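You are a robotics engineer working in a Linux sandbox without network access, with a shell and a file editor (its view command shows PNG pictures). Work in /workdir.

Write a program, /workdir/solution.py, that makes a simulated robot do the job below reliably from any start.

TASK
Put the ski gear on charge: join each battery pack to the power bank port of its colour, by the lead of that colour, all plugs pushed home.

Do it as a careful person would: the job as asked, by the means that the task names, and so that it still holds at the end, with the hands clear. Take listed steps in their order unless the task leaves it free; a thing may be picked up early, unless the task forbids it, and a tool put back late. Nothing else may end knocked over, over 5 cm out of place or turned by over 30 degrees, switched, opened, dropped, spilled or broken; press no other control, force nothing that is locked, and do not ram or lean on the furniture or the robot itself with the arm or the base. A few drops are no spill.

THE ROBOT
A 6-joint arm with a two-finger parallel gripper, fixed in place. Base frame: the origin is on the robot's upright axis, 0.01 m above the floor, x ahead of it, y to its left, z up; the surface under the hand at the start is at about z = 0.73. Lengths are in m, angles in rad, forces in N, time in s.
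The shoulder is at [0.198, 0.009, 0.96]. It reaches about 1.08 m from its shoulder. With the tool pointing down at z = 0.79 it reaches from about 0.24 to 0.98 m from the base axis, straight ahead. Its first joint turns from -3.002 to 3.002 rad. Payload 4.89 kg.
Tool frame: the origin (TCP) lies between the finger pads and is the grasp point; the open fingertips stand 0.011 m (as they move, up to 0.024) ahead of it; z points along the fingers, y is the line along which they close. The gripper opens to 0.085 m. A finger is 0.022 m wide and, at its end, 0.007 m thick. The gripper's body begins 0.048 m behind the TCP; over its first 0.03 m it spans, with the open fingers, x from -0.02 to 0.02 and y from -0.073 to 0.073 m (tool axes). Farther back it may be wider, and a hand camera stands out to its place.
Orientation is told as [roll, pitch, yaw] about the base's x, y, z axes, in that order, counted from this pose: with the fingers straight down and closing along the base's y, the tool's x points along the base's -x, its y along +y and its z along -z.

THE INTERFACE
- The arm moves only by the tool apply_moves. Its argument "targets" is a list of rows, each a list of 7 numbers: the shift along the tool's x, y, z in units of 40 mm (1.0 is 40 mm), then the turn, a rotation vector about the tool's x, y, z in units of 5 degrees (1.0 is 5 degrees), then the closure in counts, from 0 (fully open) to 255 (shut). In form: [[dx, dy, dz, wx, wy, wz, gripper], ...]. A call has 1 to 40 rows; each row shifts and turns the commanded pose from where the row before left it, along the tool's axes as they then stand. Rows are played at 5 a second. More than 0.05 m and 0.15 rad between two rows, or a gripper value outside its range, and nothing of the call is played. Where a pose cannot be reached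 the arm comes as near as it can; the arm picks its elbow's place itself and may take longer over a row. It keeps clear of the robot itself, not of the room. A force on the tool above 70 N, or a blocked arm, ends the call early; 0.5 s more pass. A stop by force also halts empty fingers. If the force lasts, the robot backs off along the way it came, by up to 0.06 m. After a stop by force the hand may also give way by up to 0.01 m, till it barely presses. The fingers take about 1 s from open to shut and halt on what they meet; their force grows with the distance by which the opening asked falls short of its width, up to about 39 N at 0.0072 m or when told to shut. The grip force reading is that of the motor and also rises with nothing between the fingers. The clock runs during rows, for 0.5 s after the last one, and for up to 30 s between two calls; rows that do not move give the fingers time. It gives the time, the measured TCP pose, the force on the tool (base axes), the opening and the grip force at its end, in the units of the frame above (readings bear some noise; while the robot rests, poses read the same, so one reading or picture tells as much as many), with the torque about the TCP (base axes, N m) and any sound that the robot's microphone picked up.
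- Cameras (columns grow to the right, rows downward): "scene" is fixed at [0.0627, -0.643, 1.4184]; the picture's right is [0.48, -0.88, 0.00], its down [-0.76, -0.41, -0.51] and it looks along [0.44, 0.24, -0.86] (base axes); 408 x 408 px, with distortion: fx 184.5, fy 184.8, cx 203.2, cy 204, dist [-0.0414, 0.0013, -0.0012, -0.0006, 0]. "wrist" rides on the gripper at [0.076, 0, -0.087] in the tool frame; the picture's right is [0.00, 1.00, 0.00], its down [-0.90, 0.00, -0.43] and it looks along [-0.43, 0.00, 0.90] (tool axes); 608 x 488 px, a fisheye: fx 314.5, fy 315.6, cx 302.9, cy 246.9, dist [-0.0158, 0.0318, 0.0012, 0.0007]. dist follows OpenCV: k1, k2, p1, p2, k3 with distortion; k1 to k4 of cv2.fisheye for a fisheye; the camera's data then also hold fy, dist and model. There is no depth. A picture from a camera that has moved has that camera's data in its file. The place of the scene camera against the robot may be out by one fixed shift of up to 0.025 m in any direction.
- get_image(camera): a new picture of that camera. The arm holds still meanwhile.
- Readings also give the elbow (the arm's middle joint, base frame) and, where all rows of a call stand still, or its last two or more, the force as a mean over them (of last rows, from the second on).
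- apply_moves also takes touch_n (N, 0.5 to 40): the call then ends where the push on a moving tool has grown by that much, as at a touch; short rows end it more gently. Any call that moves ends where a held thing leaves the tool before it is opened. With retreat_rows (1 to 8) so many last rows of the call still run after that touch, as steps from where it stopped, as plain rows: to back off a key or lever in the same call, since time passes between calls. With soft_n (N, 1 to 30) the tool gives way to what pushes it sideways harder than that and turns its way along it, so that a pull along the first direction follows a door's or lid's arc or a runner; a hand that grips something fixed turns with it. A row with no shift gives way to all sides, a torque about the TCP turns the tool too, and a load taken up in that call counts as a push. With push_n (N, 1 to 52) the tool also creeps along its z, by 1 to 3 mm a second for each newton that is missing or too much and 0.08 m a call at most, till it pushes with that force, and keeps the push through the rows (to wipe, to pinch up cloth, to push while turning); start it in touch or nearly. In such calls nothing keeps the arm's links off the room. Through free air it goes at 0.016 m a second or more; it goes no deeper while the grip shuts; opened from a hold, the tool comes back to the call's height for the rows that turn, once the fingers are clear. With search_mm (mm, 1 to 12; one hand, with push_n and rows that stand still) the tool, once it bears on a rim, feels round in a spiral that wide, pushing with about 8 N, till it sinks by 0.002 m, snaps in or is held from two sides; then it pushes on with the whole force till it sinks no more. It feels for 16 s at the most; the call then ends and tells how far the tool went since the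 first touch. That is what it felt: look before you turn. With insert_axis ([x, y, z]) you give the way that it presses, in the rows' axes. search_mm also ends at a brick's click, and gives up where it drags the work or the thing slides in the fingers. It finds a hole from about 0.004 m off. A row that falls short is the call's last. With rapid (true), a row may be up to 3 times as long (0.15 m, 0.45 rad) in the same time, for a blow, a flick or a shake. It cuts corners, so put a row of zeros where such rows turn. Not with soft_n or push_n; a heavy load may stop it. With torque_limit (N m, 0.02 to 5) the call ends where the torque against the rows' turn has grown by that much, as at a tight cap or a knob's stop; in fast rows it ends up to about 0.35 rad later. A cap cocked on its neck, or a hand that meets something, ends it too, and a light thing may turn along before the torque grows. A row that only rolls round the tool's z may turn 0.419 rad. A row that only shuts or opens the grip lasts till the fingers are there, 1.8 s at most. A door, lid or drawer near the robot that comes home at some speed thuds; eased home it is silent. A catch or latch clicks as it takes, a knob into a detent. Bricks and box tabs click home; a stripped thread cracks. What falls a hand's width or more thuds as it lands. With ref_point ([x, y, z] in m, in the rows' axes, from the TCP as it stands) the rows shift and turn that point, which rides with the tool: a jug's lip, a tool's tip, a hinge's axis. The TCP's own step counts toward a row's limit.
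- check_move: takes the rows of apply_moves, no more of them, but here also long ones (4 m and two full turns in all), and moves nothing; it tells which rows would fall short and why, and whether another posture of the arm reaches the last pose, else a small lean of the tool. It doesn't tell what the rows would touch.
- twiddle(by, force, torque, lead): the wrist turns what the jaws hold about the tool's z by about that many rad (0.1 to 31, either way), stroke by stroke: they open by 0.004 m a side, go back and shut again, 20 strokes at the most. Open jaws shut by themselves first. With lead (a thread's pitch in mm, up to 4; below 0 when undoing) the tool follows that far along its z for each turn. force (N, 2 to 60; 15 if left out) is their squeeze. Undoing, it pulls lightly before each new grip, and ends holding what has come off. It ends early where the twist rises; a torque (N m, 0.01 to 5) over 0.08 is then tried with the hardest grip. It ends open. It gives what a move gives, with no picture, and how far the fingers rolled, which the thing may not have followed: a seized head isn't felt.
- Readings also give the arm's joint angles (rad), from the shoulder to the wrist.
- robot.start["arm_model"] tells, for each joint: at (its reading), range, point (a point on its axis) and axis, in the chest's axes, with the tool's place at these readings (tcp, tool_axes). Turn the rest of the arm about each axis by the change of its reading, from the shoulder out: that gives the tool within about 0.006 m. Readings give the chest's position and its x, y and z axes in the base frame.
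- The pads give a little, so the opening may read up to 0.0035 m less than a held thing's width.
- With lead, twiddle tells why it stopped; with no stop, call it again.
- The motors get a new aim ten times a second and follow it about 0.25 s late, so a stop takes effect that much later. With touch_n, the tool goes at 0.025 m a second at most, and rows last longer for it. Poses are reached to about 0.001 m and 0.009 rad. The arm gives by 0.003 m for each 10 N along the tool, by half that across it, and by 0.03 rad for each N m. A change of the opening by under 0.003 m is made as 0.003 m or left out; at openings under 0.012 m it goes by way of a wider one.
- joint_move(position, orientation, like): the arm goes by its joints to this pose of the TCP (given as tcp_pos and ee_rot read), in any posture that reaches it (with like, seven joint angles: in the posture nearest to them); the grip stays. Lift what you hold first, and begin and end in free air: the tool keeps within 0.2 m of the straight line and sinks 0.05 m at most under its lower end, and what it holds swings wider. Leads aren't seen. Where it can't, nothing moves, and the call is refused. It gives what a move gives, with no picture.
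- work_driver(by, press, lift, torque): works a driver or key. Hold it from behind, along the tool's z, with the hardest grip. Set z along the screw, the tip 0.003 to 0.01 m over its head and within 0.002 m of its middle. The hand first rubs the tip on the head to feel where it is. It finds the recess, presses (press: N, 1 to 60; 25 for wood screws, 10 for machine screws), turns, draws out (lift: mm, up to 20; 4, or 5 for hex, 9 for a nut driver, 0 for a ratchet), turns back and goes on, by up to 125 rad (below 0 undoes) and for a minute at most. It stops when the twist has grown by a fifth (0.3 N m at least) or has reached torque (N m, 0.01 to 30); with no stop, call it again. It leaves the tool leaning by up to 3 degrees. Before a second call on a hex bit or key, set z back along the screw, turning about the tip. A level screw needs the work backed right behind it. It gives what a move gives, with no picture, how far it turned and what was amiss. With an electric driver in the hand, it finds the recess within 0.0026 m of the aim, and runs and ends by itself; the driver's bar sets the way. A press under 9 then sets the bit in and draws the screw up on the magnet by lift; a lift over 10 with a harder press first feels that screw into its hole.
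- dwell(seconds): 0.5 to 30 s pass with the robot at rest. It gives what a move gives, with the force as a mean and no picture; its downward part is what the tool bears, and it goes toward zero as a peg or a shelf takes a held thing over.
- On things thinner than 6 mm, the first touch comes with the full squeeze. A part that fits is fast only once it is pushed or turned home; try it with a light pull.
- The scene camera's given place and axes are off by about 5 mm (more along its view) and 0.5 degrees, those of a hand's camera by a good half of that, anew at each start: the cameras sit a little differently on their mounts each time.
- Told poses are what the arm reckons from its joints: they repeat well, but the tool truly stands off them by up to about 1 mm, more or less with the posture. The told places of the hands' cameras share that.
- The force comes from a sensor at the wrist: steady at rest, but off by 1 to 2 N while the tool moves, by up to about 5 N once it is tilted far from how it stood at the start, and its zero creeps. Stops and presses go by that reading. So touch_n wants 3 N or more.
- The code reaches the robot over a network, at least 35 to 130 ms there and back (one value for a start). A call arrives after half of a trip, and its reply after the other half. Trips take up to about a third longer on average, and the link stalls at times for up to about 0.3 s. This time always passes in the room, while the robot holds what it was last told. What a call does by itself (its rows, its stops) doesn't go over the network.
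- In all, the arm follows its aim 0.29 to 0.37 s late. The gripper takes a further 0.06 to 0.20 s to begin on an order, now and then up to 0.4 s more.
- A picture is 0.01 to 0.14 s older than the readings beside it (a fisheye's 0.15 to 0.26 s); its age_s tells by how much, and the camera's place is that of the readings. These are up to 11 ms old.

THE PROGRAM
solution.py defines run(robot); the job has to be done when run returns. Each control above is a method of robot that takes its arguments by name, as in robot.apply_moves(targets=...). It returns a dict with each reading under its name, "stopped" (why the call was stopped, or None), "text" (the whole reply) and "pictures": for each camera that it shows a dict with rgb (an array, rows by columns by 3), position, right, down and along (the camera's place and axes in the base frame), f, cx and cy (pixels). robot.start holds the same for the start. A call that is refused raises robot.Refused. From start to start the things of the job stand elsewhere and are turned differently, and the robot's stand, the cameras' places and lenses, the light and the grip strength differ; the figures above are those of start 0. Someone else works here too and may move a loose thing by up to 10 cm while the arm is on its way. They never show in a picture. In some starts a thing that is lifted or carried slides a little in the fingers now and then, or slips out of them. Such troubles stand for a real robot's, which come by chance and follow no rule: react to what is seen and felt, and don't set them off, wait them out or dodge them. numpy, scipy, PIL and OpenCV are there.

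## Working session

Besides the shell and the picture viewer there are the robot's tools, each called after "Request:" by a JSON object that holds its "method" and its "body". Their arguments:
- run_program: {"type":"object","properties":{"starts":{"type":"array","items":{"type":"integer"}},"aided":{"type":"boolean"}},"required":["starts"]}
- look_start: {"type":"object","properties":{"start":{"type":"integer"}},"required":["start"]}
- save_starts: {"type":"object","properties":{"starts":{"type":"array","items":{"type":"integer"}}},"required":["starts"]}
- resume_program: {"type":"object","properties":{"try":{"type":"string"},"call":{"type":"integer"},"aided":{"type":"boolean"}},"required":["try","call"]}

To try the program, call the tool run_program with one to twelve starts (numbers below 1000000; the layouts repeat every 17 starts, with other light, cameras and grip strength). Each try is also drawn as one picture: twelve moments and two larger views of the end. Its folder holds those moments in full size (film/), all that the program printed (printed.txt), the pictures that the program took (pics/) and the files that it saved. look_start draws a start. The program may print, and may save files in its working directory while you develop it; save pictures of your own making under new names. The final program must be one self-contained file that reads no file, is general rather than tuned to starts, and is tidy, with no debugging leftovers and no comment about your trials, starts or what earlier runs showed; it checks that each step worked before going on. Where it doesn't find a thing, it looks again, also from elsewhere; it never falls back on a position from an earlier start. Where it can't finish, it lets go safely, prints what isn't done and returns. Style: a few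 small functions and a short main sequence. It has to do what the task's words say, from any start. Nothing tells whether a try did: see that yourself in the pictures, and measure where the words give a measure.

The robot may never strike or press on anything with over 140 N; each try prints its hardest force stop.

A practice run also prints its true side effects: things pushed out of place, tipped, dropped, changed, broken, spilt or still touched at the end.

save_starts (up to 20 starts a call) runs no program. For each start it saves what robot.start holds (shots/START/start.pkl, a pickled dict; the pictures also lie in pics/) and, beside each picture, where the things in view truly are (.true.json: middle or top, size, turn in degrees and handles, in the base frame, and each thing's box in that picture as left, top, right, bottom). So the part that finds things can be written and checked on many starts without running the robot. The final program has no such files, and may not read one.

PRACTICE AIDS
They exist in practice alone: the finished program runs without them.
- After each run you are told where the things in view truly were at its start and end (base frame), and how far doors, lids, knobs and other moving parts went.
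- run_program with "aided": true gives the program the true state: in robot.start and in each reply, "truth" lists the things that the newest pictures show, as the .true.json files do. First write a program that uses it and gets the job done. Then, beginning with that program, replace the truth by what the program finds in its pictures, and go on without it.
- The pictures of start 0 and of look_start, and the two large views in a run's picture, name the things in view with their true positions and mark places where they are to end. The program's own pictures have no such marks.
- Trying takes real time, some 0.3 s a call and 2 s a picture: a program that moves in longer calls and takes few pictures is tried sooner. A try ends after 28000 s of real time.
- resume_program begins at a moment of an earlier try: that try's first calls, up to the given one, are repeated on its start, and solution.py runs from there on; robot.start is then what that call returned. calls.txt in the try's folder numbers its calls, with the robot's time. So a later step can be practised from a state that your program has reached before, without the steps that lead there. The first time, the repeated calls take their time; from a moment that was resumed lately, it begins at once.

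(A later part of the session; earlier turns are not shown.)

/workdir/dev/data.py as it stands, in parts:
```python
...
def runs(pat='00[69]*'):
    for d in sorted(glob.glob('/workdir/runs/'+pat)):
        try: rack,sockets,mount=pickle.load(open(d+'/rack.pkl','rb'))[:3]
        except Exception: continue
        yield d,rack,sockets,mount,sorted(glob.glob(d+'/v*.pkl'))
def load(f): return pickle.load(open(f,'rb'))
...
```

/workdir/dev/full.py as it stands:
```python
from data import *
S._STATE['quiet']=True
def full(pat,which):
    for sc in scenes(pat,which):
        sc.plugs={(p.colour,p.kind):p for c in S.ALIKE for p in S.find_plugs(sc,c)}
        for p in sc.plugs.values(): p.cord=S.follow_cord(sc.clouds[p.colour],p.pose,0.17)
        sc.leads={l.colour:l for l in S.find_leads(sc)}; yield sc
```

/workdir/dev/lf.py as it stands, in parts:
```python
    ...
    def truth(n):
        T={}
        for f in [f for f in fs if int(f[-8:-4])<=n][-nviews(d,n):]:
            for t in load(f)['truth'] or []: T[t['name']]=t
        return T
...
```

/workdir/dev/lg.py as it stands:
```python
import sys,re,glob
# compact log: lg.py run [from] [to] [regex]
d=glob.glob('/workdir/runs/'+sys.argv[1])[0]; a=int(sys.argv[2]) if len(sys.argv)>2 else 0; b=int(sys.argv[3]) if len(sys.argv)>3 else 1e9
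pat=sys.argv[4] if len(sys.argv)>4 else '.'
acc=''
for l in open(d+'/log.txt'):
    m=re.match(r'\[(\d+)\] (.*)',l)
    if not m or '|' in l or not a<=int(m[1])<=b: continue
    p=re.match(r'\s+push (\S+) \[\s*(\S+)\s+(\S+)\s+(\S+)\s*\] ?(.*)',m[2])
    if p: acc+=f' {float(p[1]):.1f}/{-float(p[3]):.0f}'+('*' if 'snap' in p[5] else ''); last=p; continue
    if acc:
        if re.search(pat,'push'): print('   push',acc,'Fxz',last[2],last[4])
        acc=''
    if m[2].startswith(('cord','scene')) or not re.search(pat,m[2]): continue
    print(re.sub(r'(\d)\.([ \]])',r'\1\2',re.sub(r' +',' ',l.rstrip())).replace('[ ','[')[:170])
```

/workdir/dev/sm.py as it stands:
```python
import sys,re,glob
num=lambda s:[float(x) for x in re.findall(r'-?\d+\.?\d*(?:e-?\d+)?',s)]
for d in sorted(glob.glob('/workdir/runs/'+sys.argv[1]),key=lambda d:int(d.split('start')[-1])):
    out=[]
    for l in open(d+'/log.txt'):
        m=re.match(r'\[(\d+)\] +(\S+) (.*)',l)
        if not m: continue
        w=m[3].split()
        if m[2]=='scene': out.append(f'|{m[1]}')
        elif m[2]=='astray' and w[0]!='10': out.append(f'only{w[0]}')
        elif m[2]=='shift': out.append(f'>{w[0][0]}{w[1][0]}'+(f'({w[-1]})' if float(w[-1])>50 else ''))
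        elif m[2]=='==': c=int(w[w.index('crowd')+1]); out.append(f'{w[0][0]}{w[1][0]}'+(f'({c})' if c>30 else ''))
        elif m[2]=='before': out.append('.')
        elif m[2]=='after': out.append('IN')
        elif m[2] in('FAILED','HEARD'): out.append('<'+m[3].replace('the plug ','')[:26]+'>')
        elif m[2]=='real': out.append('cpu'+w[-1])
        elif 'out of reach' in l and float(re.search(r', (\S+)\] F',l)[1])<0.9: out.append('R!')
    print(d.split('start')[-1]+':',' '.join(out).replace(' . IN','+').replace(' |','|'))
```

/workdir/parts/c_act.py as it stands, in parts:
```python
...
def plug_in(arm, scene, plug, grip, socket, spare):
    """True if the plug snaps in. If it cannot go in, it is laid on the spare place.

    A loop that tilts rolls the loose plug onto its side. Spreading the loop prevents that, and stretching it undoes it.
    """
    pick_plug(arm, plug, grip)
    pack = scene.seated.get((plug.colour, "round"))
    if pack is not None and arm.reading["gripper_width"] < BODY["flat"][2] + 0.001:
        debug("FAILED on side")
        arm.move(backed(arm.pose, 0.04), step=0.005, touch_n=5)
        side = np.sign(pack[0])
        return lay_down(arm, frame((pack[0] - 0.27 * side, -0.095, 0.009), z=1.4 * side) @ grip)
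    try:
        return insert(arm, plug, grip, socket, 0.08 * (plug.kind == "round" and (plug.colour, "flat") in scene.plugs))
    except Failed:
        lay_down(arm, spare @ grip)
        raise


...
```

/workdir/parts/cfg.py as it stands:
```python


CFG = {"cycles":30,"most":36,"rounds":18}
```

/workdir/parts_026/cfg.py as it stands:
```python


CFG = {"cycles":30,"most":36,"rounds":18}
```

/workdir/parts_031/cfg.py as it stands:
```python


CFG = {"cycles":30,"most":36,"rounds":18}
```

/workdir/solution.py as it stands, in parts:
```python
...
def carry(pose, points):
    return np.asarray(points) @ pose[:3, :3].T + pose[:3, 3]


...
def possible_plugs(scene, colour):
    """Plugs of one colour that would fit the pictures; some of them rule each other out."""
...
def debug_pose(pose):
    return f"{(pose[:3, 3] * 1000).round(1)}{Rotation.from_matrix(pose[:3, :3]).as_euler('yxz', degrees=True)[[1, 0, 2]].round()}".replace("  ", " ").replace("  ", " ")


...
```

Request:
{"method": "run_program", "body": {"starts": [56,62,55,65,61,52,51,57,53,67], "aided": true}}

```text
start 56: the program ran to its end; ended at 1522 s after 809 calls; force stops 0; side effects: none; picture: runs/031_start56/film.png
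truly, at the start (base frame, m): red charging lead middle [0.422, -0.474, 0.733]; red flat plug middle [0.42, -0.575, 0.736], turned 166.0 degrees; red round plug middle [0.375, -0.564, 0.736], turned 166.0 degrees; orange charging lead middle [0.587, -0.544, 0.733]; orange flat plug middle [0.54, -0.634, 0.736], turned 140.0 degrees; orange round plug middle [0.505, -0.605, 0.736], turned 140.0 degrees; yellow charging lead middle [0.283, -0.511, 0.733]; yellow flat plug middle [0.296, -0.609, 0.736], turned -180.0 degrees; yellow round plug middle [0.25, -0.609, 0.736], turned -180.0 degrees; blue charging lead middle [0.22, -0.421, 0.734]; blue flat plug middle [0.247, -0.525, 0.736], turned -175.0 degrees; blue round plug middle [0.202, -0.516, 0.736], turned -175.0 degrees; green charging lead middle [0.162, -0.423, 0.734]; green flat plug middle [0.156, -0.522, 0.736], turned 163.0 degrees; green round plug middle [0.112, -0.514, 0.736], turned 162.0 degrees
truly, at the end (base frame, m): red charging lead middle [0.413, -0.601, 0.767]; red flat plug middle [0.278, -0.643, 0.775], turned -13.0 degrees; red round plug middle [0.518, -0.697, 0.775], turned -12.0 degrees; orange charging lead middle [0.403, -0.578, 0.762]; orange flat plug middle [0.311, -0.651, 0.775], turned -13.0 degrees; orange round plug middle [0.455, -0.683, 0.776], turned -13.0 degrees; yellow charging lead middle [0.332, -0.566, 0.758]; yellow flat plug middle [0.245, -0.636, 0.775], turned -13.0 degrees; yellow round plug middle [0.391, -0.669, 0.775], turned -13.0 degrees; blue charging lead middle [0.155, -0.519, 0.754]; blue flat plug middle [0.178, -0.621, 0.775], turned 168.0 degrees; blue round plug middle [0.098, -0.604, 0.775], turned 168.0 degrees; green charging lead middle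 [0.142, -0.527, 0.754]; green flat plug middle [0.211, -0.629, 0.775], turned 168.0 degrees; green round plug middle [0.035, -0.59, 0.775], turned 167.0 degrees; carousel post middle [-0.17, -0.599, 0.81], turned 168.0 degrees
All ten plugs are home.

start 62: the program ran to its end; ended at 1391 s after 763 calls; force stops 0; side effects: none; picture: runs/031_start62/film.png
truly, at the start (base frame, m): red charging lead middle [0.364, -0.634, 0.74]; red flat plug middle [0.373, -0.735, 0.743], turned 172.0 degrees; red round plug middle [0.327, -0.729, 0.744], turned 172.0 degrees; orange charging lead middle [0.498, -0.725, 0.74]; orange flat plug middle [0.514, -0.825, 0.743], turned 176.0 degrees; orange round plug middle [0.468, -0.823, 0.744], turned 176.0 degrees; yellow charging lead middle [0.282, -0.659, 0.74]; yellow flat plug middle [0.282, -0.76, 0.743], turned 167.0 degrees; yellow round plug middle [0.237, -0.75, 0.744], turned 167.0 degrees; blue charging lead middle [0.176, -0.657, 0.74]; blue flat plug middle [0.171, -0.749, 0.743], turned 175.0 degrees; blue round plug middle [0.126, -0.746, 0.744], turned 175.0 degrees; green charging lead middle [0.253, -0.568, 0.738]; green flat plug middle [0.23, -0.667, 0.743], turned 154.0 degrees; green round plug middle [0.189, -0.647, 0.744], turned 154.0 degrees; carousel post middle [-0.199, -0.782, 0.817], turned 168.0 degrees
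truly, at the end (base frame, m): red charging lead middle [0.384, -0.776, 0.775]; red flat plug middle [0.25, -0.821, 0.783], turned -12.0 degrees; red round plug middle [0.49, -0.871, 0.783], turned -11.0 degrees; orange charging lead middle [0.375, -0.752, 0.771]; orange flat plug middle [0.283, -0.828, 0.783], turned -13.0 degrees; orange round plug middle [0.427, -0.858, 0.783], turned -11.0 degrees; yellow charging lead middle [0.308, -0.743, 0.765]; yellow flat plug middle [0.216, -0.814, 0.783], turned -12.0 degrees; yellow round plug middle [0.363, -0.844, 0.783], turned -12.0 degrees; blue charging lead middle [0.142, -0.705, 0.762]; blue flat plug middle [0.15, -0.8, 0.782], turned 169.0 degrees; blue round plug middle [0.069, -0.784, 0.783], turned 168.0 degrees; green charging lead middle [0.113, -0.706, 0.761]; green flat plug middle [0.183, -0.807, 0.782], turned 168.0 degrees; green round plug middle [0.006, -0.77, 0.783], turned 168.0 degrees; carousel post middle [-0.199, -0.782, 0.817], turned 168.0 degrees
All ten plugs are home.

start 55: the program ran to its end; ended at 1477 s after 813 calls; force stops 0; side effects: none; picture: runs/031_start55/film.png
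truly, at the start (base frame, m): red charging lead middle [0.433, -0.541, 0.744]; red flat plug middle [0.415, -0.641, 0.747], turned 157.0 degrees; red round plug middle [0.373, -0.623, 0.747], turned 157.0 degrees; orange charging lead middle [0.565, -0.609, 0.744]; orange flat plug middle [0.536, -0.707, 0.747], turned 151.0 degrees; orange round plug middle [0.496, -0.684, 0.747], turned 151.0 degrees; yellow charging lead middle [0.287, -0.527, 0.744]; yellow flat plug middle [0.322, -0.622, 0.747], turned -173.0 degrees; yellow round plug middle [0.277, -0.628, 0.747], turned -173.0 degrees; blue charging lead middle [0.173, -0.525, 0.744]; blue flat plug middle [0.199, -0.623, 0.747], turned -178.0 degrees; blue round plug middle [0.153, -0.625, 0.747], turned -178.0 degrees; green charging lead middle [0.1, -0.47, 0.744]; green flat plug middle [0.095, -0.571, 0.747], turned 164.0 degrees; green round plug middle [0.051, -0.558, 0.747], turned 164.0 degrees
truly, at the end (base frame, m): red charging lead middle [0.401, -0.644, 0.777]; red flat plug middle [0.265, -0.683, 0.786], turned -14.0 degrees; red round plug middle [0.504, -0.742, 0.786], turned -14.0 degrees; orange charging lead middle [0.391, -0.62, 0.77]; orange flat plug middle [0.298, -0.691, 0.786], turned -14.0 degrees; orange round plug middle [0.441, -0.726, 0.786], turned -14.0 degrees; yellow charging lead middle [0.327, -0.607, 0.769]; yellow flat plug middle [0.232, -0.674, 0.786], turned -14.0 degrees; yellow round plug middle [0.378, -0.711, 0.786], turned -14.0 degrees; blue charging lead middle [0.148, -0.555, 0.765]; blue flat plug middle [0.166, -0.658, 0.786], turned 166.0 degrees; blue round plug middle [0.087, -0.638, 0.786], turned 166.0 degrees; green charging lead middle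 [0.132, -0.561, 0.766]; green flat plug middle [0.199, -0.666, 0.786], turned 166.0 degrees; green round plug middle [0.024, -0.623, 0.786], turned 166.0 degrees; carousel post middle [-0.181, -0.626, 0.821], turned 166.0 degrees
All ten plugs are home.

start 65: the program ran to its end; ended at 1645 s after 865 calls; force stops 0; side effects: none; picture: runs/031_start65/film.png
truly, at the start (base frame, m): red charging lead middle [0.313, -0.586, 0.743]; red flat plug middle [0.372, -0.669, 0.746], turned -158.0 degrees; red round plug middle [0.329, -0.686, 0.747], turned -157.0 degrees; orange charging lead middle [0.522, -0.611, 0.743]; orange flat plug middle [0.48, -0.704, 0.746], turned 143.0 degrees; orange round plug middle [0.443, -0.676, 0.746], turned 143.0 degrees; yellow charging lead middle [0.292, -0.643, 0.744]; yellow flat plug middle [0.295, -0.745, 0.746], turned 169.0 degrees; yellow round plug middle [0.25, -0.736, 0.746], turned 169.0 degrees; blue charging lead middle [0.193, -0.629, 0.743]; blue flat plug middle [0.203, -0.73, 0.746], turned 173.0 degrees; blue round plug middle [0.158, -0.725, 0.746], turned 173.0 degrees; green charging lead middle [0.118, -0.557, 0.743]; green flat plug middle [0.116, -0.658, 0.746], turned 166.0 degrees; green round plug middle [0.071, -0.647, 0.746], turned 166.0 degrees
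truly, at the end (base frame, m): red charging lead middle [0.389, -0.744, 0.778]; red flat plug middle [0.255, -0.79, 0.785], turned -12.0 degrees; red round plug middle [0.495, -0.838, 0.785], turned -10.0 degrees; orange charging lead middle [0.376, -0.722, 0.772]; orange flat plug middle [0.288, -0.797, 0.786], turned -11.0 degrees; orange round plug middle [0.432, -0.825, 0.786], turned -11.0 degrees; yellow charging lead middle [0.313, -0.71, 0.768]; yellow flat plug middle [0.221, -0.784, 0.785], turned -11.0 degrees; yellow round plug middle [0.368, -0.813, 0.785], turned -11.0 degrees; blue charging lead middle [0.129, -0.67, 0.764]; blue flat plug middle [0.154, -0.771, 0.786], turned 169.0 degrees; blue round plug middle [0.074, -0.755, 0.785], turned 169.0 degrees; green charging lead middle [0.115, -0.678, 0.763]; green flat plug middle [0.188, -0.777, 0.785], turned 169.0 degrees; green round plug middle [0.01, -0.743, 0.785], turned 169.0 degrees; carousel post middle [-0.195, -0.757, 0.82], turned 169.0 degrees
All ten plugs are home.

start 61: the program ran to its end; ended at 1339 s after 745 calls; force stops 0; side effects: none; picture: runs/031_start61/film.png
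truly, at the start (base frame, m): red charging lead middle [0.674, -0.37, 0.741]; red flat plug middle [0.674, -0.473, 0.742], turned 165.0 degrees; red round plug middle [0.63, -0.46, 0.743], turned 171.0 degrees; orange charging lead middle [0.696, -0.364, 0.741]; orange flat plug middle [0.78, -0.413, 0.742], turned -139.0 degrees; orange round plug middle [0.753, -0.453, 0.743], turned -135.0 degrees; yellow charging lead middle [0.545, -0.395, 0.739]; yellow flat plug middle [0.576, -0.492, 0.742], turned -175.0 degrees; yellow round plug middle [0.53, -0.496, 0.743], turned -175.0 degrees; blue charging lead middle [0.436, -0.393, 0.739]; blue flat plug middle [0.472, -0.489, 0.742], turned -172.0 degrees; blue round plug middle [0.426, -0.495, 0.743], turned -172.0 degrees; green charging lead middle [0.321, -0.46, 0.739]; green flat plug middle [0.345, -0.559, 0.742], turned -179.0 degrees; green round plug middle [0.299, -0.56, 0.743], turned -179.0 degrees; carousel post middle [0.138, -0.684, 0.816], turned -168.0 degrees
truly, at the end (base frame, m): red charging lead middle [0.672, -0.448, 0.773]; red flat plug middle [0.566, -0.542, 0.782], turned 11.0 degrees; red round plug middle [0.806, -0.492, 0.782], turned 12.0 degrees; orange charging lead middle [0.653, -0.431, 0.767]; orange flat plug middle [0.599, -0.535, 0.781], turned 11.0 degrees; orange round plug middle [0.743, -0.505, 0.782], turned 12.0 degrees; yellow charging lead middle [0.587, -0.445, 0.763]; yellow flat plug middle [0.532, -0.548, 0.782], turned 12.0 degrees; yellow round plug middle [0.679, -0.518, 0.781], turned 12.0 degrees; blue charging lead middle [0.407, -0.478, 0.76]; blue flat plug middle [0.465, -0.562, 0.783], turned -168.0 degrees; blue round plug middle [0.385, -0.579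, 0.782], turned -168.0 degrees; green charging lead middle [0.393, -0.49, 0.761]; green flat plug middle [0.499, -0.555, 0.782], turned -168.0 degrees; green round plug middle [0.322, -0.592, 0.782], turned -169.0 degrees; carousel post middle [0.138, -0.684, 0.816], turned -168.0 degrees
All ten plugs are home.

start 52: the program ran to its end; ended at 1403 s after 770 calls; force stops 0; side effects: none; picture: runs/031_start52/film.png
truly, at the start (base frame, m): red charging lead middle [0.553, -0.497, 0.745]; red flat plug middle [0.583, -0.594, 0.748], turned -176.0 degrees; red round plug middle [0.537, -0.597, 0.749], turned -176.0 degrees; orange charging lead middle [0.736, -0.543, 0.745]; orange flat plug middle [0.725, -0.644, 0.748], turned 160.0 degrees; orange round plug middle [0.681, -0.629, 0.749], turned 160.0 degrees; yellow charging lead middle [0.461, -0.506, 0.745]; yellow flat plug middle [0.496, -0.602, 0.748], turned -173.0 degrees; yellow round plug middle [0.45, -0.607, 0.749], turned -173.0 degrees; blue charging lead middle [0.363, -0.52, 0.746]; blue flat plug middle [0.375, -0.621, 0.748], turned 174.0 degrees; blue round plug middle [0.329, -0.616, 0.749], turned 174.0 degrees; green charging lead middle [0.355, -0.458, 0.746]; green flat plug middle [0.302, -0.545, 0.749], turned 134.0 degrees; green round plug middle [0.267, -0.512, 0.749], turned 135.0 degrees; carousel post middle [0.018, -0.677, 0.822], turned 175.0 degrees
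truly, at the end (base frame, m): red charging lead middle [0.597, -0.604, 0.78]; red flat plug middle [0.469, -0.664, 0.787], turned -6.0 degrees; red round plug middle [0.713, -0.686, 0.788], turned -5.0 degrees; orange charging lead middle [0.583, -0.582, 0.775]; orange flat plug middle [0.502, -0.667, 0.788], turned -5.0 degrees; orange round plug middle [0.648, -0.68, 0.788], turned -5.0 degrees; yellow charging lead middle [0.517, -0.579, 0.769]; yellow flat plug middle [0.434, -0.661, 0.788], turned -5.0 degrees; yellow round plug middle [0.584, -0.675, 0.788], turned -5.0 degrees; blue charging lead middle [0.33, -0.557, 0.767]; blue flat plug middle [0.367, -0.655, 0.788], turned 175.0 degrees; blue round plug middle [0.285, -0.648, 0.788], turned 175.0 degrees; green charging lead middle [0.317, -0.566, 0.766]; green flat plug middle [0.4, -0.658, 0.788], turned 175.0 degrees; green round plug middle [0.22, -0.642, 0.788], turned 175.0 degrees; carousel post middle [0.018, -0.677, 0.822], turned 175.0 degrees
All ten plugs are home.

start 51: the program ran to its end; ended at 1354 s after 741 calls; force stops 0; side effects: none; picture: runs/031_start51/film.png
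truly, at the start (base frame, m): red charging lead middle [0.652, -0.309, 0.753]; red flat plug middle [0.736, -0.363, 0.755], turned -141.0 degrees; red round plug middle [0.706, -0.399, 0.755], turned -137.0 degrees; orange charging lead middle [0.819, -0.198, 0.752]; orange flat plug middle [0.831, -0.299, 0.755], turned 174.0 degrees; orange round plug middle [0.786, -0.294, 0.755], turned 174.0 degrees; yellow charging lead middle [0.616, -0.268, 0.752]; yellow flat plug middle [0.646, -0.364, 0.755], turned -171.0 degrees; yellow round plug middle [0.601, -0.369, 0.755], turned -175.0 degrees; blue charging lead middle [0.515, -0.276, 0.752]; blue flat plug middle [0.562, -0.366, 0.755], turned -166.0 degrees; blue round plug middle [0.517, -0.378, 0.755], turned -166.0 degrees; green charging lead middle [0.47, -0.341, 0.752]; green flat plug middle [0.478, -0.445, 0.755], turned 158.0 degrees; green round plug middle [0.435, -0.428, 0.755], turned 158.0 degrees; carousel post middle [0.218, -0.6, 0.829], turned -167.0 degrees
truly, at the end (base frame, m): red charging lead middle [0.743, -0.35, 0.788]; red flat plug middle [0.641, -0.446, 0.794], turned 13.0 degrees; red round plug middle [0.881, -0.39, 0.794], turned 13.0 degrees; orange charging lead middle [0.725, -0.332, 0.782]; orange flat plug middle [0.674, -0.439, 0.794], turned 13.0 degrees; orange round plug middle [0.817, -0.405, 0.795], turned 13.0 degrees; yellow charging lead middle [0.66, -0.348, 0.779]; yellow flat plug middle [0.608, -0.454, 0.794], turned 13.0 degrees; yellow round plug middle [0.754, -0.42, 0.794], turned 14.0 degrees; blue charging lead middle [0.479, -0.386, 0.773]; blue flat plug middle [0.542, -0.47, 0.794], turned -167.0 degrees; blue round plug middle [0.462, -0.489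, 0.794], turned -167.0 degrees; green charging lead middle [0.462, -0.402, 0.773]; green flat plug middle [0.575, -0.462, 0.794], turned -167.0 degrees; green round plug middle [0.399, -0.504, 0.794], turned -167.0 degrees; carousel post middle [0.218, -0.6, 0.829], turned -167.0 degrees
All ten plugs are home.

start 57: the program ran to its end; ended at 1832 s after 1001 calls; force stops 0; side effects: none; picture: runs/031_start57/film.png
truly, at the start (base frame, m): red charging lead middle [0.43, -0.494, 0.738]; red flat plug middle [0.456, -0.592, 0.741], turned -179.0 degrees; red round plug middle [0.41, -0.594, 0.741], turned -179.0 degrees; orange charging lead middle [0.509, -0.563, 0.738]; orange flat plug middle [0.534, -0.662, 0.741], turned -179.0 degrees; orange round plug middle [0.488, -0.663, 0.741], turned -179.0 degrees; yellow charging lead middle [0.352, -0.51, 0.738]; yellow flat plug middle [0.356, -0.611, 0.741], turned 169.0 degrees; yellow round plug middle [0.311, -0.603, 0.741], turned 169.0 degrees; blue charging lead middle [0.177, -0.531, 0.739]; blue flat plug middle [0.237, -0.605, 0.741], turned -162.0 degrees; blue round plug middle [0.197, -0.637, 0.741], turned -155.0 degrees; green charging lead middle [0.146, -0.511, 0.738]; green flat plug middle [0.146, -0.613, 0.741], turned 170.0 degrees; green round plug middle [0.102, -0.602, 0.741], turned 168.0 degrees; carousel post middle [-0.127, -0.689, 0.815], turned 173.0 degrees
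truly, at the end (base frame, m): red charging lead middle [0.457, -0.642, 0.773]; red flat plug middle [0.323, -0.694, 0.78], turned -8.0 degrees; red round plug middle [0.566, -0.725, 0.78], turned -7.0 degrees; orange charging lead middle [0.441, -0.617, 0.765]; orange flat plug middle [0.357, -0.698, 0.78], turned -7.0 degrees; orange round plug middle [0.502, -0.717, 0.78], turned -7.0 degrees; yellow charging lead middle [0.375, -0.61, 0.761]; yellow flat plug middle [0.289, -0.689, 0.78], turned -7.0 degrees; yellow round plug middle [0.438, -0.709, 0.78], turned -7.0 degrees; blue charging lead middle [0.19, -0.582, 0.758]; blue flat plug middle [0.222, -0.681, 0.78], turned 172.0 degrees; blue round plug middle [0.14, -0.67, 0.78], turned 173.0 degrees; green charging lead middle [0.178, -0.59, 0.764]; green flat plug middle [0.255, -0.685, 0.781], turned 173.0 degrees; green round plug middle [0.076, -0.662, 0.78], turned 172.0 degrees; shortbread middle [0.717, -0.677, 0.745], turned -100.0 degrees
All ten plugs are home.

start 53: the program ran to its end; ended at 1444 s after 767 calls; force stops 0; side effects: none; picture: runs/031_start53/film.png
truly, at the start (base frame, m): red charging lead middle [0.462, -0.641, 0.733]; red flat plug middle [0.5, -0.736, 0.736], turned -171.0 degrees; red round plug middle [0.454, -0.743, 0.737], turned -171.0 degrees; orange charging lead middle [0.58, -0.635, 0.733]; orange flat plug middle [0.61, -0.732, 0.736], turned -175.0 degrees; orange round plug middle [0.565, -0.736, 0.737], turned -175.0 degrees; yellow charging lead middle [0.376, -0.626, 0.733]; yellow flat plug middle [0.396, -0.726, 0.736], turned 179.0 degrees; yellow round plug middle [0.35, -0.725, 0.737], turned 179.0 degrees; blue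 charging lead middle [0.282, -0.605, 0.734]; blue flat plug middle [0.307, -0.705, 0.736], turned -177.0 degrees; blue round plug middle [0.265, -0.703, 0.737], turned -177.0 degrees; green charging lead middle [0.218, -0.639, 0.735]; green flat plug middle [0.202, -0.738, 0.736], turned 161.0 degrees; green round plug middle [0.159, -0.724, 0.737], turned 159.0 degrees
truly, at the end (base frame, m): red charging lead middle [0.505, -0.729, 0.768]; red flat plug middle [0.376, -0.788, 0.776], turned -6.0 degrees; red round plug middle [0.62, -0.813, 0.776], turned -5.0 degrees; orange charging lead middle [0.492, -0.708, 0.762]; orange flat plug middle [0.409, -0.791, 0.775], turned -6.0 degrees; orange round plug middle [0.555, -0.806, 0.776], turned -6.0 degrees; yellow charging lead middle [0.426, -0.702, 0.759]; yellow flat plug middle [0.342, -0.784, 0.775], turned -6.0 degrees; yellow round plug middle [0.491, -0.8, 0.776], turned -6.0 degrees; blue charging lead middle [0.242, -0.679, 0.753]; blue flat plug middle [0.274, -0.777, 0.776], turned 174.0 degrees; blue round plug middle [0.192, -0.769, 0.776], turned 174.0 degrees; green charging lead middle [0.227, -0.688, 0.754]; green flat plug middle [0.308, -0.781, 0.775], turned 174.0 degrees; green round plug middle [0.128, -0.762, 0.776], turned 174.0 degrees; carousel post middle [-0.075, -0.795, 0.81], turned 174.0 degrees
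All ten plugs are home.

start 67: the program ran to its end; ended at 1408 s after 743 calls; force stops 0; side effects: none; picture: runs/031_start67/film.png
truly, at the start (base frame, m): red charging lead middle [0.539, -0.37, 0.75]; red flat plug middle [0.555, -0.47, 0.754], turned 178.0 degrees; red round plug middle [0.509, -0.468, 0.754], turned 177.0 degrees; orange charging lead middle [0.572, -0.403, 0.751]; orange flat plug middle [0.648, -0.47, 0.753], turned -144.0 degrees; orange round plug middle [0.611, -0.498, 0.754], turned -144.0 degrees; yellow charging lead middle [0.474, -0.457, 0.75]; yellow flat plug middle [0.504, -0.554, 0.753], turned -176.0 degrees; yellow round plug middle [0.459, -0.558, 0.754], turned -176.0 degrees; blue charging lead middle [0.333, -0.471, 0.75]; blue flat plug middle [0.383, -0.56, 0.753], turned -164.0 degrees; blue round plug middle [0.338, -0.573, 0.754], turned -164.0 degrees; green charging lead middle [0.297, -0.412, 0.752]; green flat plug middle [0.29, -0.512, 0.754], turned 164.0 degrees; green round plug middle [0.246, -0.501, 0.754], turned 162.0 degrees; forest scene leaflet middle [0.349, -0.801, 0.881], turned 4.0 degrees
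truly, at the end (base frame, m): red charging lead middle [0.568, -0.516, 0.785]; red flat plug middle [0.45, -0.595, 0.793], turned 3.0 degrees; red round plug middle [0.696, -0.579, 0.793], turned 4.0 degrees; orange charging lead middle [0.552, -0.496, 0.783]; orange flat plug middle [0.484, -0.593, 0.793], turned 4.0 degrees; orange round plug middle [0.631, -0.583, 0.794], turned 4.0 degrees; yellow charging lead middle [0.486, -0.503, 0.774]; yellow flat plug middle [0.416, -0.597, 0.792], turned 3.0 degrees; yellow round plug middle [0.566, -0.587, 0.793], turned 4.0 degrees; blue charging lead middle [0.301, -0.509, 0.77]; blue flat plug middle [0.348, -0.601, 0.792], turned -176.0 degrees; blue round plug middle [0.267, -0.607, 0.793], turned -176.0 degrees; green charging lead middle [0.286, -0.521, 0.771]; green flat plug middle [0.382, -0.599, 0.793], turned -176.0 degrees; green round plug middle [0.202, -0.611, 0.793], turned -176.0 degrees; carousel post middle [0.008, -0.677, 0.827], turned -176.0 degrees
All ten plugs are home.
```

```bash
cd /workdir/dev; python3 sm.py '031*'; cat > home.py <<'E'
from data import *
from solution import *
for d,rack,sockets,mount,fs in runs(sys.argv[1]):
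    T={tuple(t['name'].split()[:2]):t for f in fs[-7:] for t in load(f)['truth'] if t['name'].endswith('plug')}
    print(d[-8:],[round(1000*float((carry(inv(rack),T[k]['centre'])-sockets[k])[1]),1) for k in sorted(sockets,key=lambda k:(k[1],sockets[k][0]))])
print(T['red','flat'])
E
python3 home.py '031*'
```

```text
51: |44 >ol|82 >gl|121 >bl|160 >rl(134)|198 >yl(400)|238|252 gr+|302 gf(37)+|351 br+|400 bf+|448 yf+|497 yr+|547 rf+|596 rr+|644 of+|693 or+|741 cpu122.3
52: |44 >ol|85 >rl|126 >yl|166 >gl(279)|206 >bl(404)|244|258 gr+|308 gf+|358 br+|407 bf(342) >bf(342)|430 bf+|479 yf+|528 yr(38)+|575 rf+|624 rr+|673 of+|722 or+|770 cpu171.2
53: |44 >ol|82 >rl|121 >yl|161 >bl(134)|202 >gl(401)|240|254 gr+|303 gf(116) >gf(116)|326 gf+|377 br+|426 bf+|475 yf+|523 yr+|571 rf+|622 rr+|671 of+|719 or+|767 cpu140.9
55: |44 >ol|82 >yl|122 >bl|163 >gl|203 >rl|244 >rl|282|296 gr+|348 gf+|398 br+|447 bf+|495 yf+|545 yr(73) >yr(73)|568 yr+|617 rf+|666 rr+|713 of+|764 or+|813 cpu130.1
56: |44 >ol|82 >yl|122 >rl|162 >bl(168)|200 >gl(406)|238 >gl(74)|276|290 gr+|342 gf+|394 br+|444 bf+|493 yf+|542 yr(144) >yr(144)|565 yr+|613 rf+|662 rr+|711 of+|761 or+|809 cpu141.7
57: |44 >ol|85 >rl|123 >yl|163 >bl(134)|204 >gl(109)|244|258 gr+|308 gf <on side>|339 gf <on side>|369 gf <on side>|399 gf <on side>|429 gf <on side>|459 gf <on side>|489 br+|537 bf(263) >bf(263)|562 bf+|612 yf+|658 yr+|707 rf+|758 rr(100) >rr(100)|781 rr+|831 of+|881 or+|930 gf(227) >gf(227)|953 gf+|1001 cpu186.8
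61: |44 >gl|83 >bl|123 >yl|163 >ol(130)|201 >rl|241|255 gr+|304 gf+|354 br+|404 bf+|452 yf+|500 yr+|548 rf+|598 rr+|648 of+|697 or+|745 cpu157.8
62: |44 >ol|84 >rl|122 >gl|160 >bl|198 >yl|236|250 gr+|300 gf+|351 br+|400 bf+|447 yf+|495 yr(163) >yr(163)|518 yr+|566 rf+|616 rr+|665 of+|715 or+|763 cpu136.5
65: |44 >ol|82 >bl|123 >ol|161 >rl(134)|199 >yl|237 >yl|275 >gl(165)|313|327 gr+|377 gf(117) >gf(117)|402 gf+|451 br+|500 bf(72) >bf(72)|524 bf+|572 yf+|621 yr+|669 rf+|718 rr+|768 of+|817 or+|865 cpu168.4
67: |44 >yl|84 >gl(229)|125 >bl|166 >ol(321)|205 >rl|243|257 gr+|306 gf+|355 br+|403 bf+|453 yf+|500 yr+|548 rf+|598 rr+|646 of+|695 or+|743 cpu130.6
_start51 [-14.4, -15.1, -14.9, -14.7, -14.6, -14.5, -14.7, -14.5, -14.4, -14.3]
_start52 [-15.3, -15.2, -15.2, -15.1, -15.3, -15.1, -15.3, -14.6, -15.0, -15.2]
_start53 [-14.7, -14.2, -14.8, -14.3, -14.9, -14.3, -14.6, -14.1, -14.4, -14.8]
_start55 [-14.2, -13.9, -14.8, -14.5, -14.2, -14.2, -14.6, -14.0, -14.8, -14.2]
_start56 [-14.6, -15.2, -14.9, -14.4, -15.1, -14.5, -14.6, -14.4, -14.3, -14.3]
_start57 [-14.9, -14.4, -15.2, -14.8, -14.6, -14.6, -14.4, -14.2, -15.1, -14.9]
_start61 [-14.1, -13.9, -14.9, -14.8, -14.8, -14.4, -14.4, -14.6, -14.3, -14.3]
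_start62 [-14.4, -14.4, -14.5, -14.6, -14.8, -14.2, -14.2, -14.9, -14.0, -14.9]
_start65 [-14.8, -15.2, -14.5, -15.0, -14.4, -14.2, -14.8, -14.4, -14.7, -14.2]
_start67 [-14.6, -14.8, -15.0, -15.3, -15.5, -14.8, -15.1, -15.3, -14.8, -15.0]
{'name': 'red flat plug', 'centre': [0.45, -0.595, 0.793], 'size': [0.017, 0.011, 0.048], 'yaw': 3.0, 'tilt': 90, 'foot_top_z': [0.787, 0.798]}
```

View /workdir/runs/031_start57/film.png

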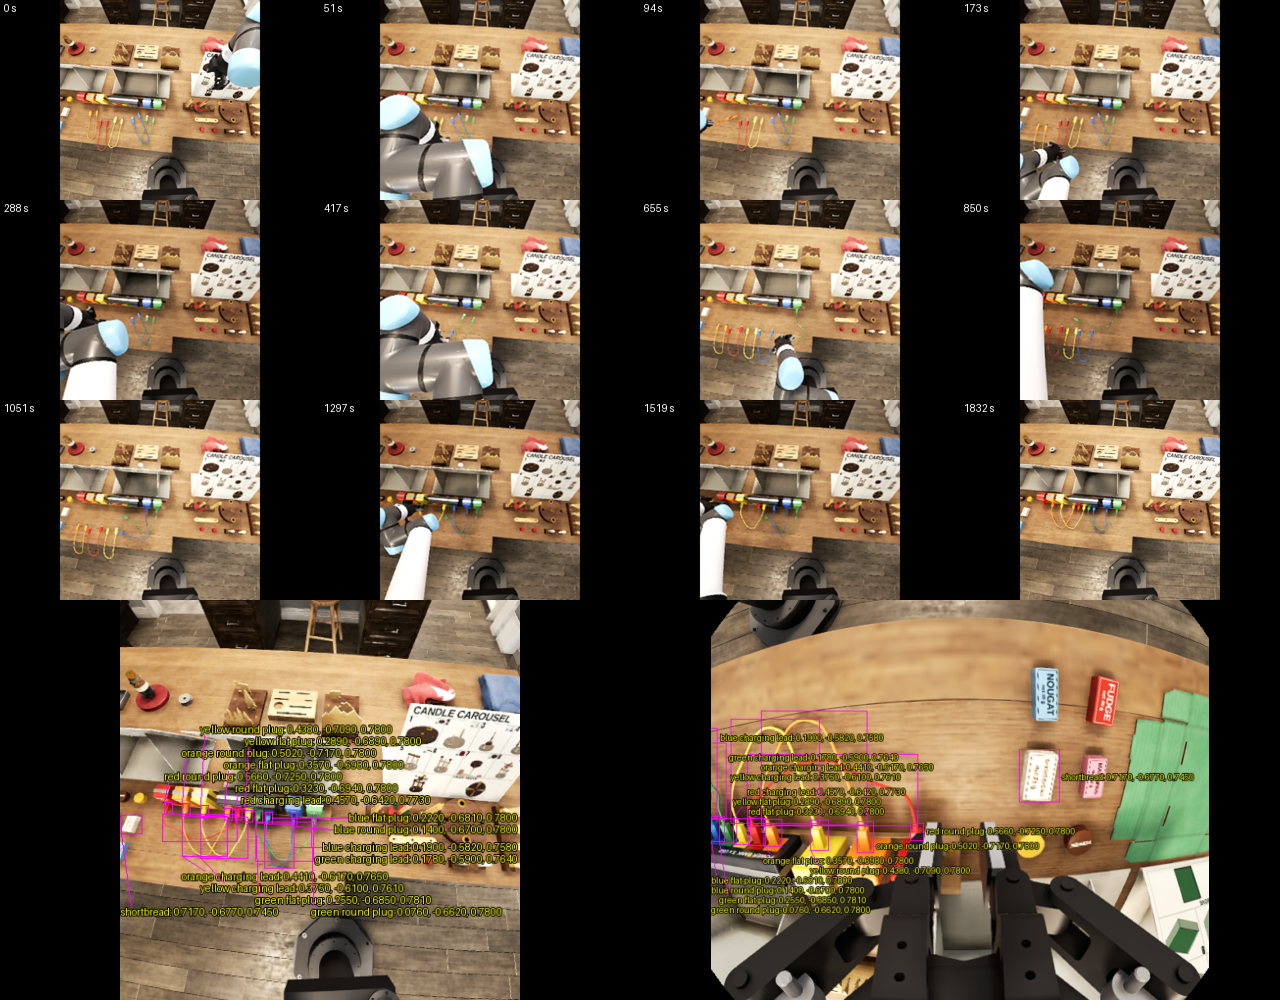

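```bash
cd /workdir/dev; python3 lg.py 031_start57 308 358 . | grep -v picture | cut -c1-200 | head -60; python3 top.py 2 1 '031_start57:258,308,339,369'
```

```text
[308] bend green 13.59 28.58
[308] bend blue -0.3156 68.28
[308] == green flat 0.06039 [157.2 -177.3 8.7][0 0 45] crowd 0 true [-0.1 -0.3 0.1][-0 -0 14]
[314] lean 0.45
[317] hover 0.03747 [-0.24 -0.2 0.27]
[318] down [-0.26 -0.08 -3.01] False [0.55 -0.33 -0.6 ]
[319] bottom [-0.14 -0.14 0.04] [-0.21 0.07 0 ]
[320] grip 0.0108 flat
[320] FAILED on side
[339] bend green 6.501 13.53
[339] == green flat 0.04825 [-18.3 -98 8.8][1 2 67] crowd 1 true [0.4 -1.2 0.1][-1 -2 -1]
[345] lean 0.45
[348] hover 0.02878 [0.26 -0.17 0.22]
[349] down [-0.73 0.44 -2.89] False [1.07 -0.47 -0.1 ]
[350] bottom [0.04 -0.05 -0.93] [-0.45 -0.46 -0.6 ]
[351] grip 0.0112 flat
[351] FAILED on side
```

View /workdir/dev/a.png

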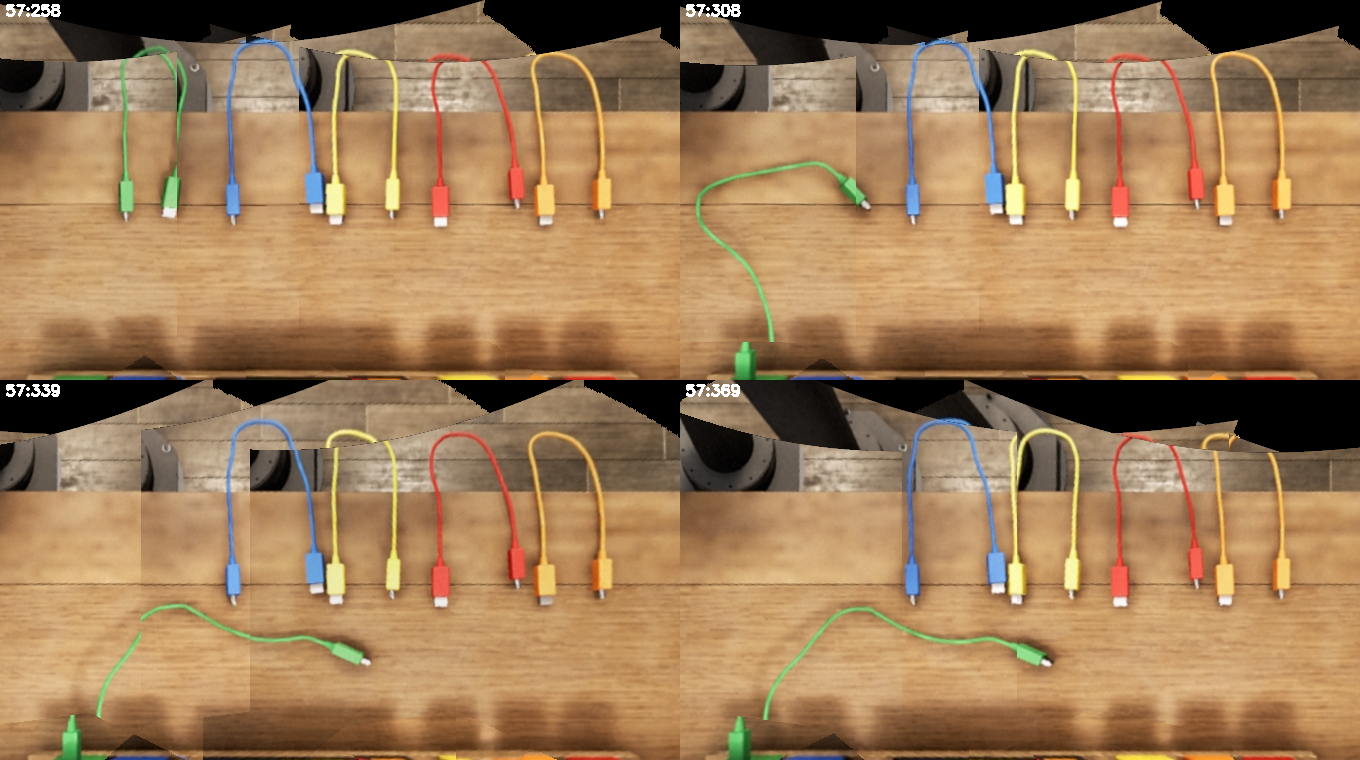

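```bash
cd /workdir; sed -i 's/-0.095, 0.009), z=1.4 \* side)/-0.095, 0.025), z=1.4 * side)/' parts/c_act.py; echo '

CFG = {"cycles":3,"most":36,"rounds":0,"rack":"031_start57"}' > parts/cfg.py; sh build.sh; sed -n '305,310p' runs/031_start57/calls.txt
```

```text
305 626.1 s apply_moves
306 626.2 s get_image
307 628.3 s apply_moves
308 628.4 s get_image
309 636.6 s check_move
310 636.7 s check_move
```

Request:
{"method": "resume_program", "body": {"try": "031_start57", "call": 308, "aided": true}}

```text
start 57: the program ran to its end; ended at 856 s after 141 calls; force stops 0; side effects: none; picture: runs/032_start57/film.png
truly, at the start (base frame, m): red charging lead middle [0.43, -0.494, 0.738]; red flat plug middle [0.456, -0.592, 0.741], turned -179.0 degrees; red round plug middle [0.41, -0.594, 0.741], turned -179.0 degrees; orange charging lead middle [0.509, -0.563, 0.738]; orange flat plug middle [0.534, -0.662, 0.741], turned -179.0 degrees; orange round plug middle [0.488, -0.663, 0.741], turned -179.0 degrees; yellow charging lead middle [0.352, -0.51, 0.738]; yellow flat plug middle [0.356, -0.611, 0.741], turned 169.0 degrees; yellow round plug middle [0.311, -0.603, 0.741], turned 169.0 degrees; blue charging lead middle [0.177, -0.531, 0.739]; blue flat plug middle [0.237, -0.605, 0.741], turned -162.0 degrees; blue round plug middle [0.197, -0.637, 0.741], turned -155.0 degrees; green charging lead middle [0.146, -0.511, 0.738]; green flat plug middle [0.146, -0.613, 0.741], turned 170.0 degrees; green round plug middle [0.102, -0.602, 0.741], turned 168.0 degrees; carousel post middle [-0.127, -0.689, 0.815], turned 173.0 degrees
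truly, at the end (base frame, m): red charging lead middle [0.486, -0.454, 0.731]; red flat plug middle [0.445, -0.555, 0.741], turned -7.0 degrees; red round plug middle [0.522, -0.547, 0.741], turned -4.0 degrees; orange charging lead middle [0.585, -0.47, 0.732]; orange flat plug middle [0.548, -0.566, 0.741], turned -5.0 degrees; orange round plug middle [0.605, -0.568, 0.741], turned -8.0 degrees; yellow charging lead middle [0.382, -0.443, 0.733]; yellow flat plug middle [0.342, -0.539, 0.741], turned -6.0 degrees; yellow round plug middle [0.399, -0.542, 0.741], turned -9.0 degrees; blue charging lead middle [0.285, -0.428, 0.736]; blue flat plug middle [0.323, -0.526, 0.741], turned 177.0 degrees; blue round plug middle [0.239, -0.527, 0.741], turned 175.0 degrees; green charging lead middle [0.177, -0.591, 0.757]; green flat plug middle [0.255, -0.685, 0.781], turned 173.0 degrees; green round plug middle [0.076, -0.662, 0.78], turned 173.0 degrees; shortbread middle [0.717, -0.677, 0.745], turned -100.0 degrees
Not done: these plugs are not home: blue round, blue flat, yellow flat
```

```bash
cd /workdir/dev; python3 sm.py '032*'; python3 lg.py 032_start57 0 141 '==|grip|HEARD|FAILED' | cut -c1-160; python3 lg.py 031_start57 244 258 'bend|astray|==' | cut -c1-200; cat > pp.py <<'E'
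from full import *
from solution import *
for sc in full(sys.argv[1],[int(a) for a in sys.argv[3:]]):
    print(sc.name,[(p.kind,debug_pose(p.pose),round(p.misfit,2),round(p.roll,1)) for p in possible_plugs(sc,sys.argv[2])],[debug_pose(t) for k,t in sc.truth.items() if k[0]==sys.argv[2]])
E
python3 pp.py 031_start57 green 244 258
```

```text
57: |15 <repress gr>|60 gf <on side>|91 gf+|141 cpu27.33
[15] FAILED repress gr
[60] == green flat 0.05663 [156.8 -177.5 8.5][0 0 46] crowd 0 true [0.3 -0.5 0.4][-0 -0 15]
[72] grip 0.0108 flat
[72] FAILED on side
[91] == green flat 0.05947 [68.9 -88.8 8.7][-11 -3 62] crowd 0 true [0.1 -0.6 0.3][-1 3 0]
[103] grip 0.0168 flat
[244] bend red -3.265 67.33
[244] bend orange -4.213 59.75
[244] bend yellow -3.744 60.86
[244] bend green 0.1846 58.51
[244] bend blue -0.2524 67.76
[244] astray 10 []
[258] bend red -4.077 67.88
[258] bend yellow -3.633 10.94
[258] bend green -7.397 17.06
[258] bend blue -0.6506 68.22
[258] == green round 0.06427 [205 -173.5 6.4][1 -0 0] crowd 0 true [0.4 -0.4 -0.5][-1 0 -0]
031_start57:244 [('flat', '[ 159.6 -176.6 8.3][-7. 0. -7.]', np.float64(0.05), 0.0), ('round', '[ 159.4 -177.  8.9][-6. -3. -8.]', np.float64(0.21), 0.0), ('flat', '[ 205.7 -173.4 6.1][-0. -4. -1.]', np.float64(0.22), 0.0), ('round', '[ 205.2 -173.4 6.5][ 1. -2. -0.]', np.float64(0.04), 0.0)] ['[ 159.4 -177.7 8. ][-10. 0. -8.]', '[ 205.4 -173.9 5.9][0. 0. 0.]']
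031_start57:258 [('flat', '[ 159.4 -176.7 8.2][-7. 1. -8.]', np.float64(0.05), 0.0), ('round', '[ 159.2 -176.8 8.3][-7. -5. -8.]', np.float64(0.17), 0.0), ('flat', '[ 205.4 -173.3 5.9][ 0. -2. -1.]', np.float64(0.21), 0.0), ('round', '[ 205. -173.5 6.4][ 1. -0. 0.]', np.float64(0.06), 0.0)] ['[ 159.4 -177.7 8. ][-10. 0. -8.]', '[ 205.4 -173.9 5.9][0. 0. 0.]']
```

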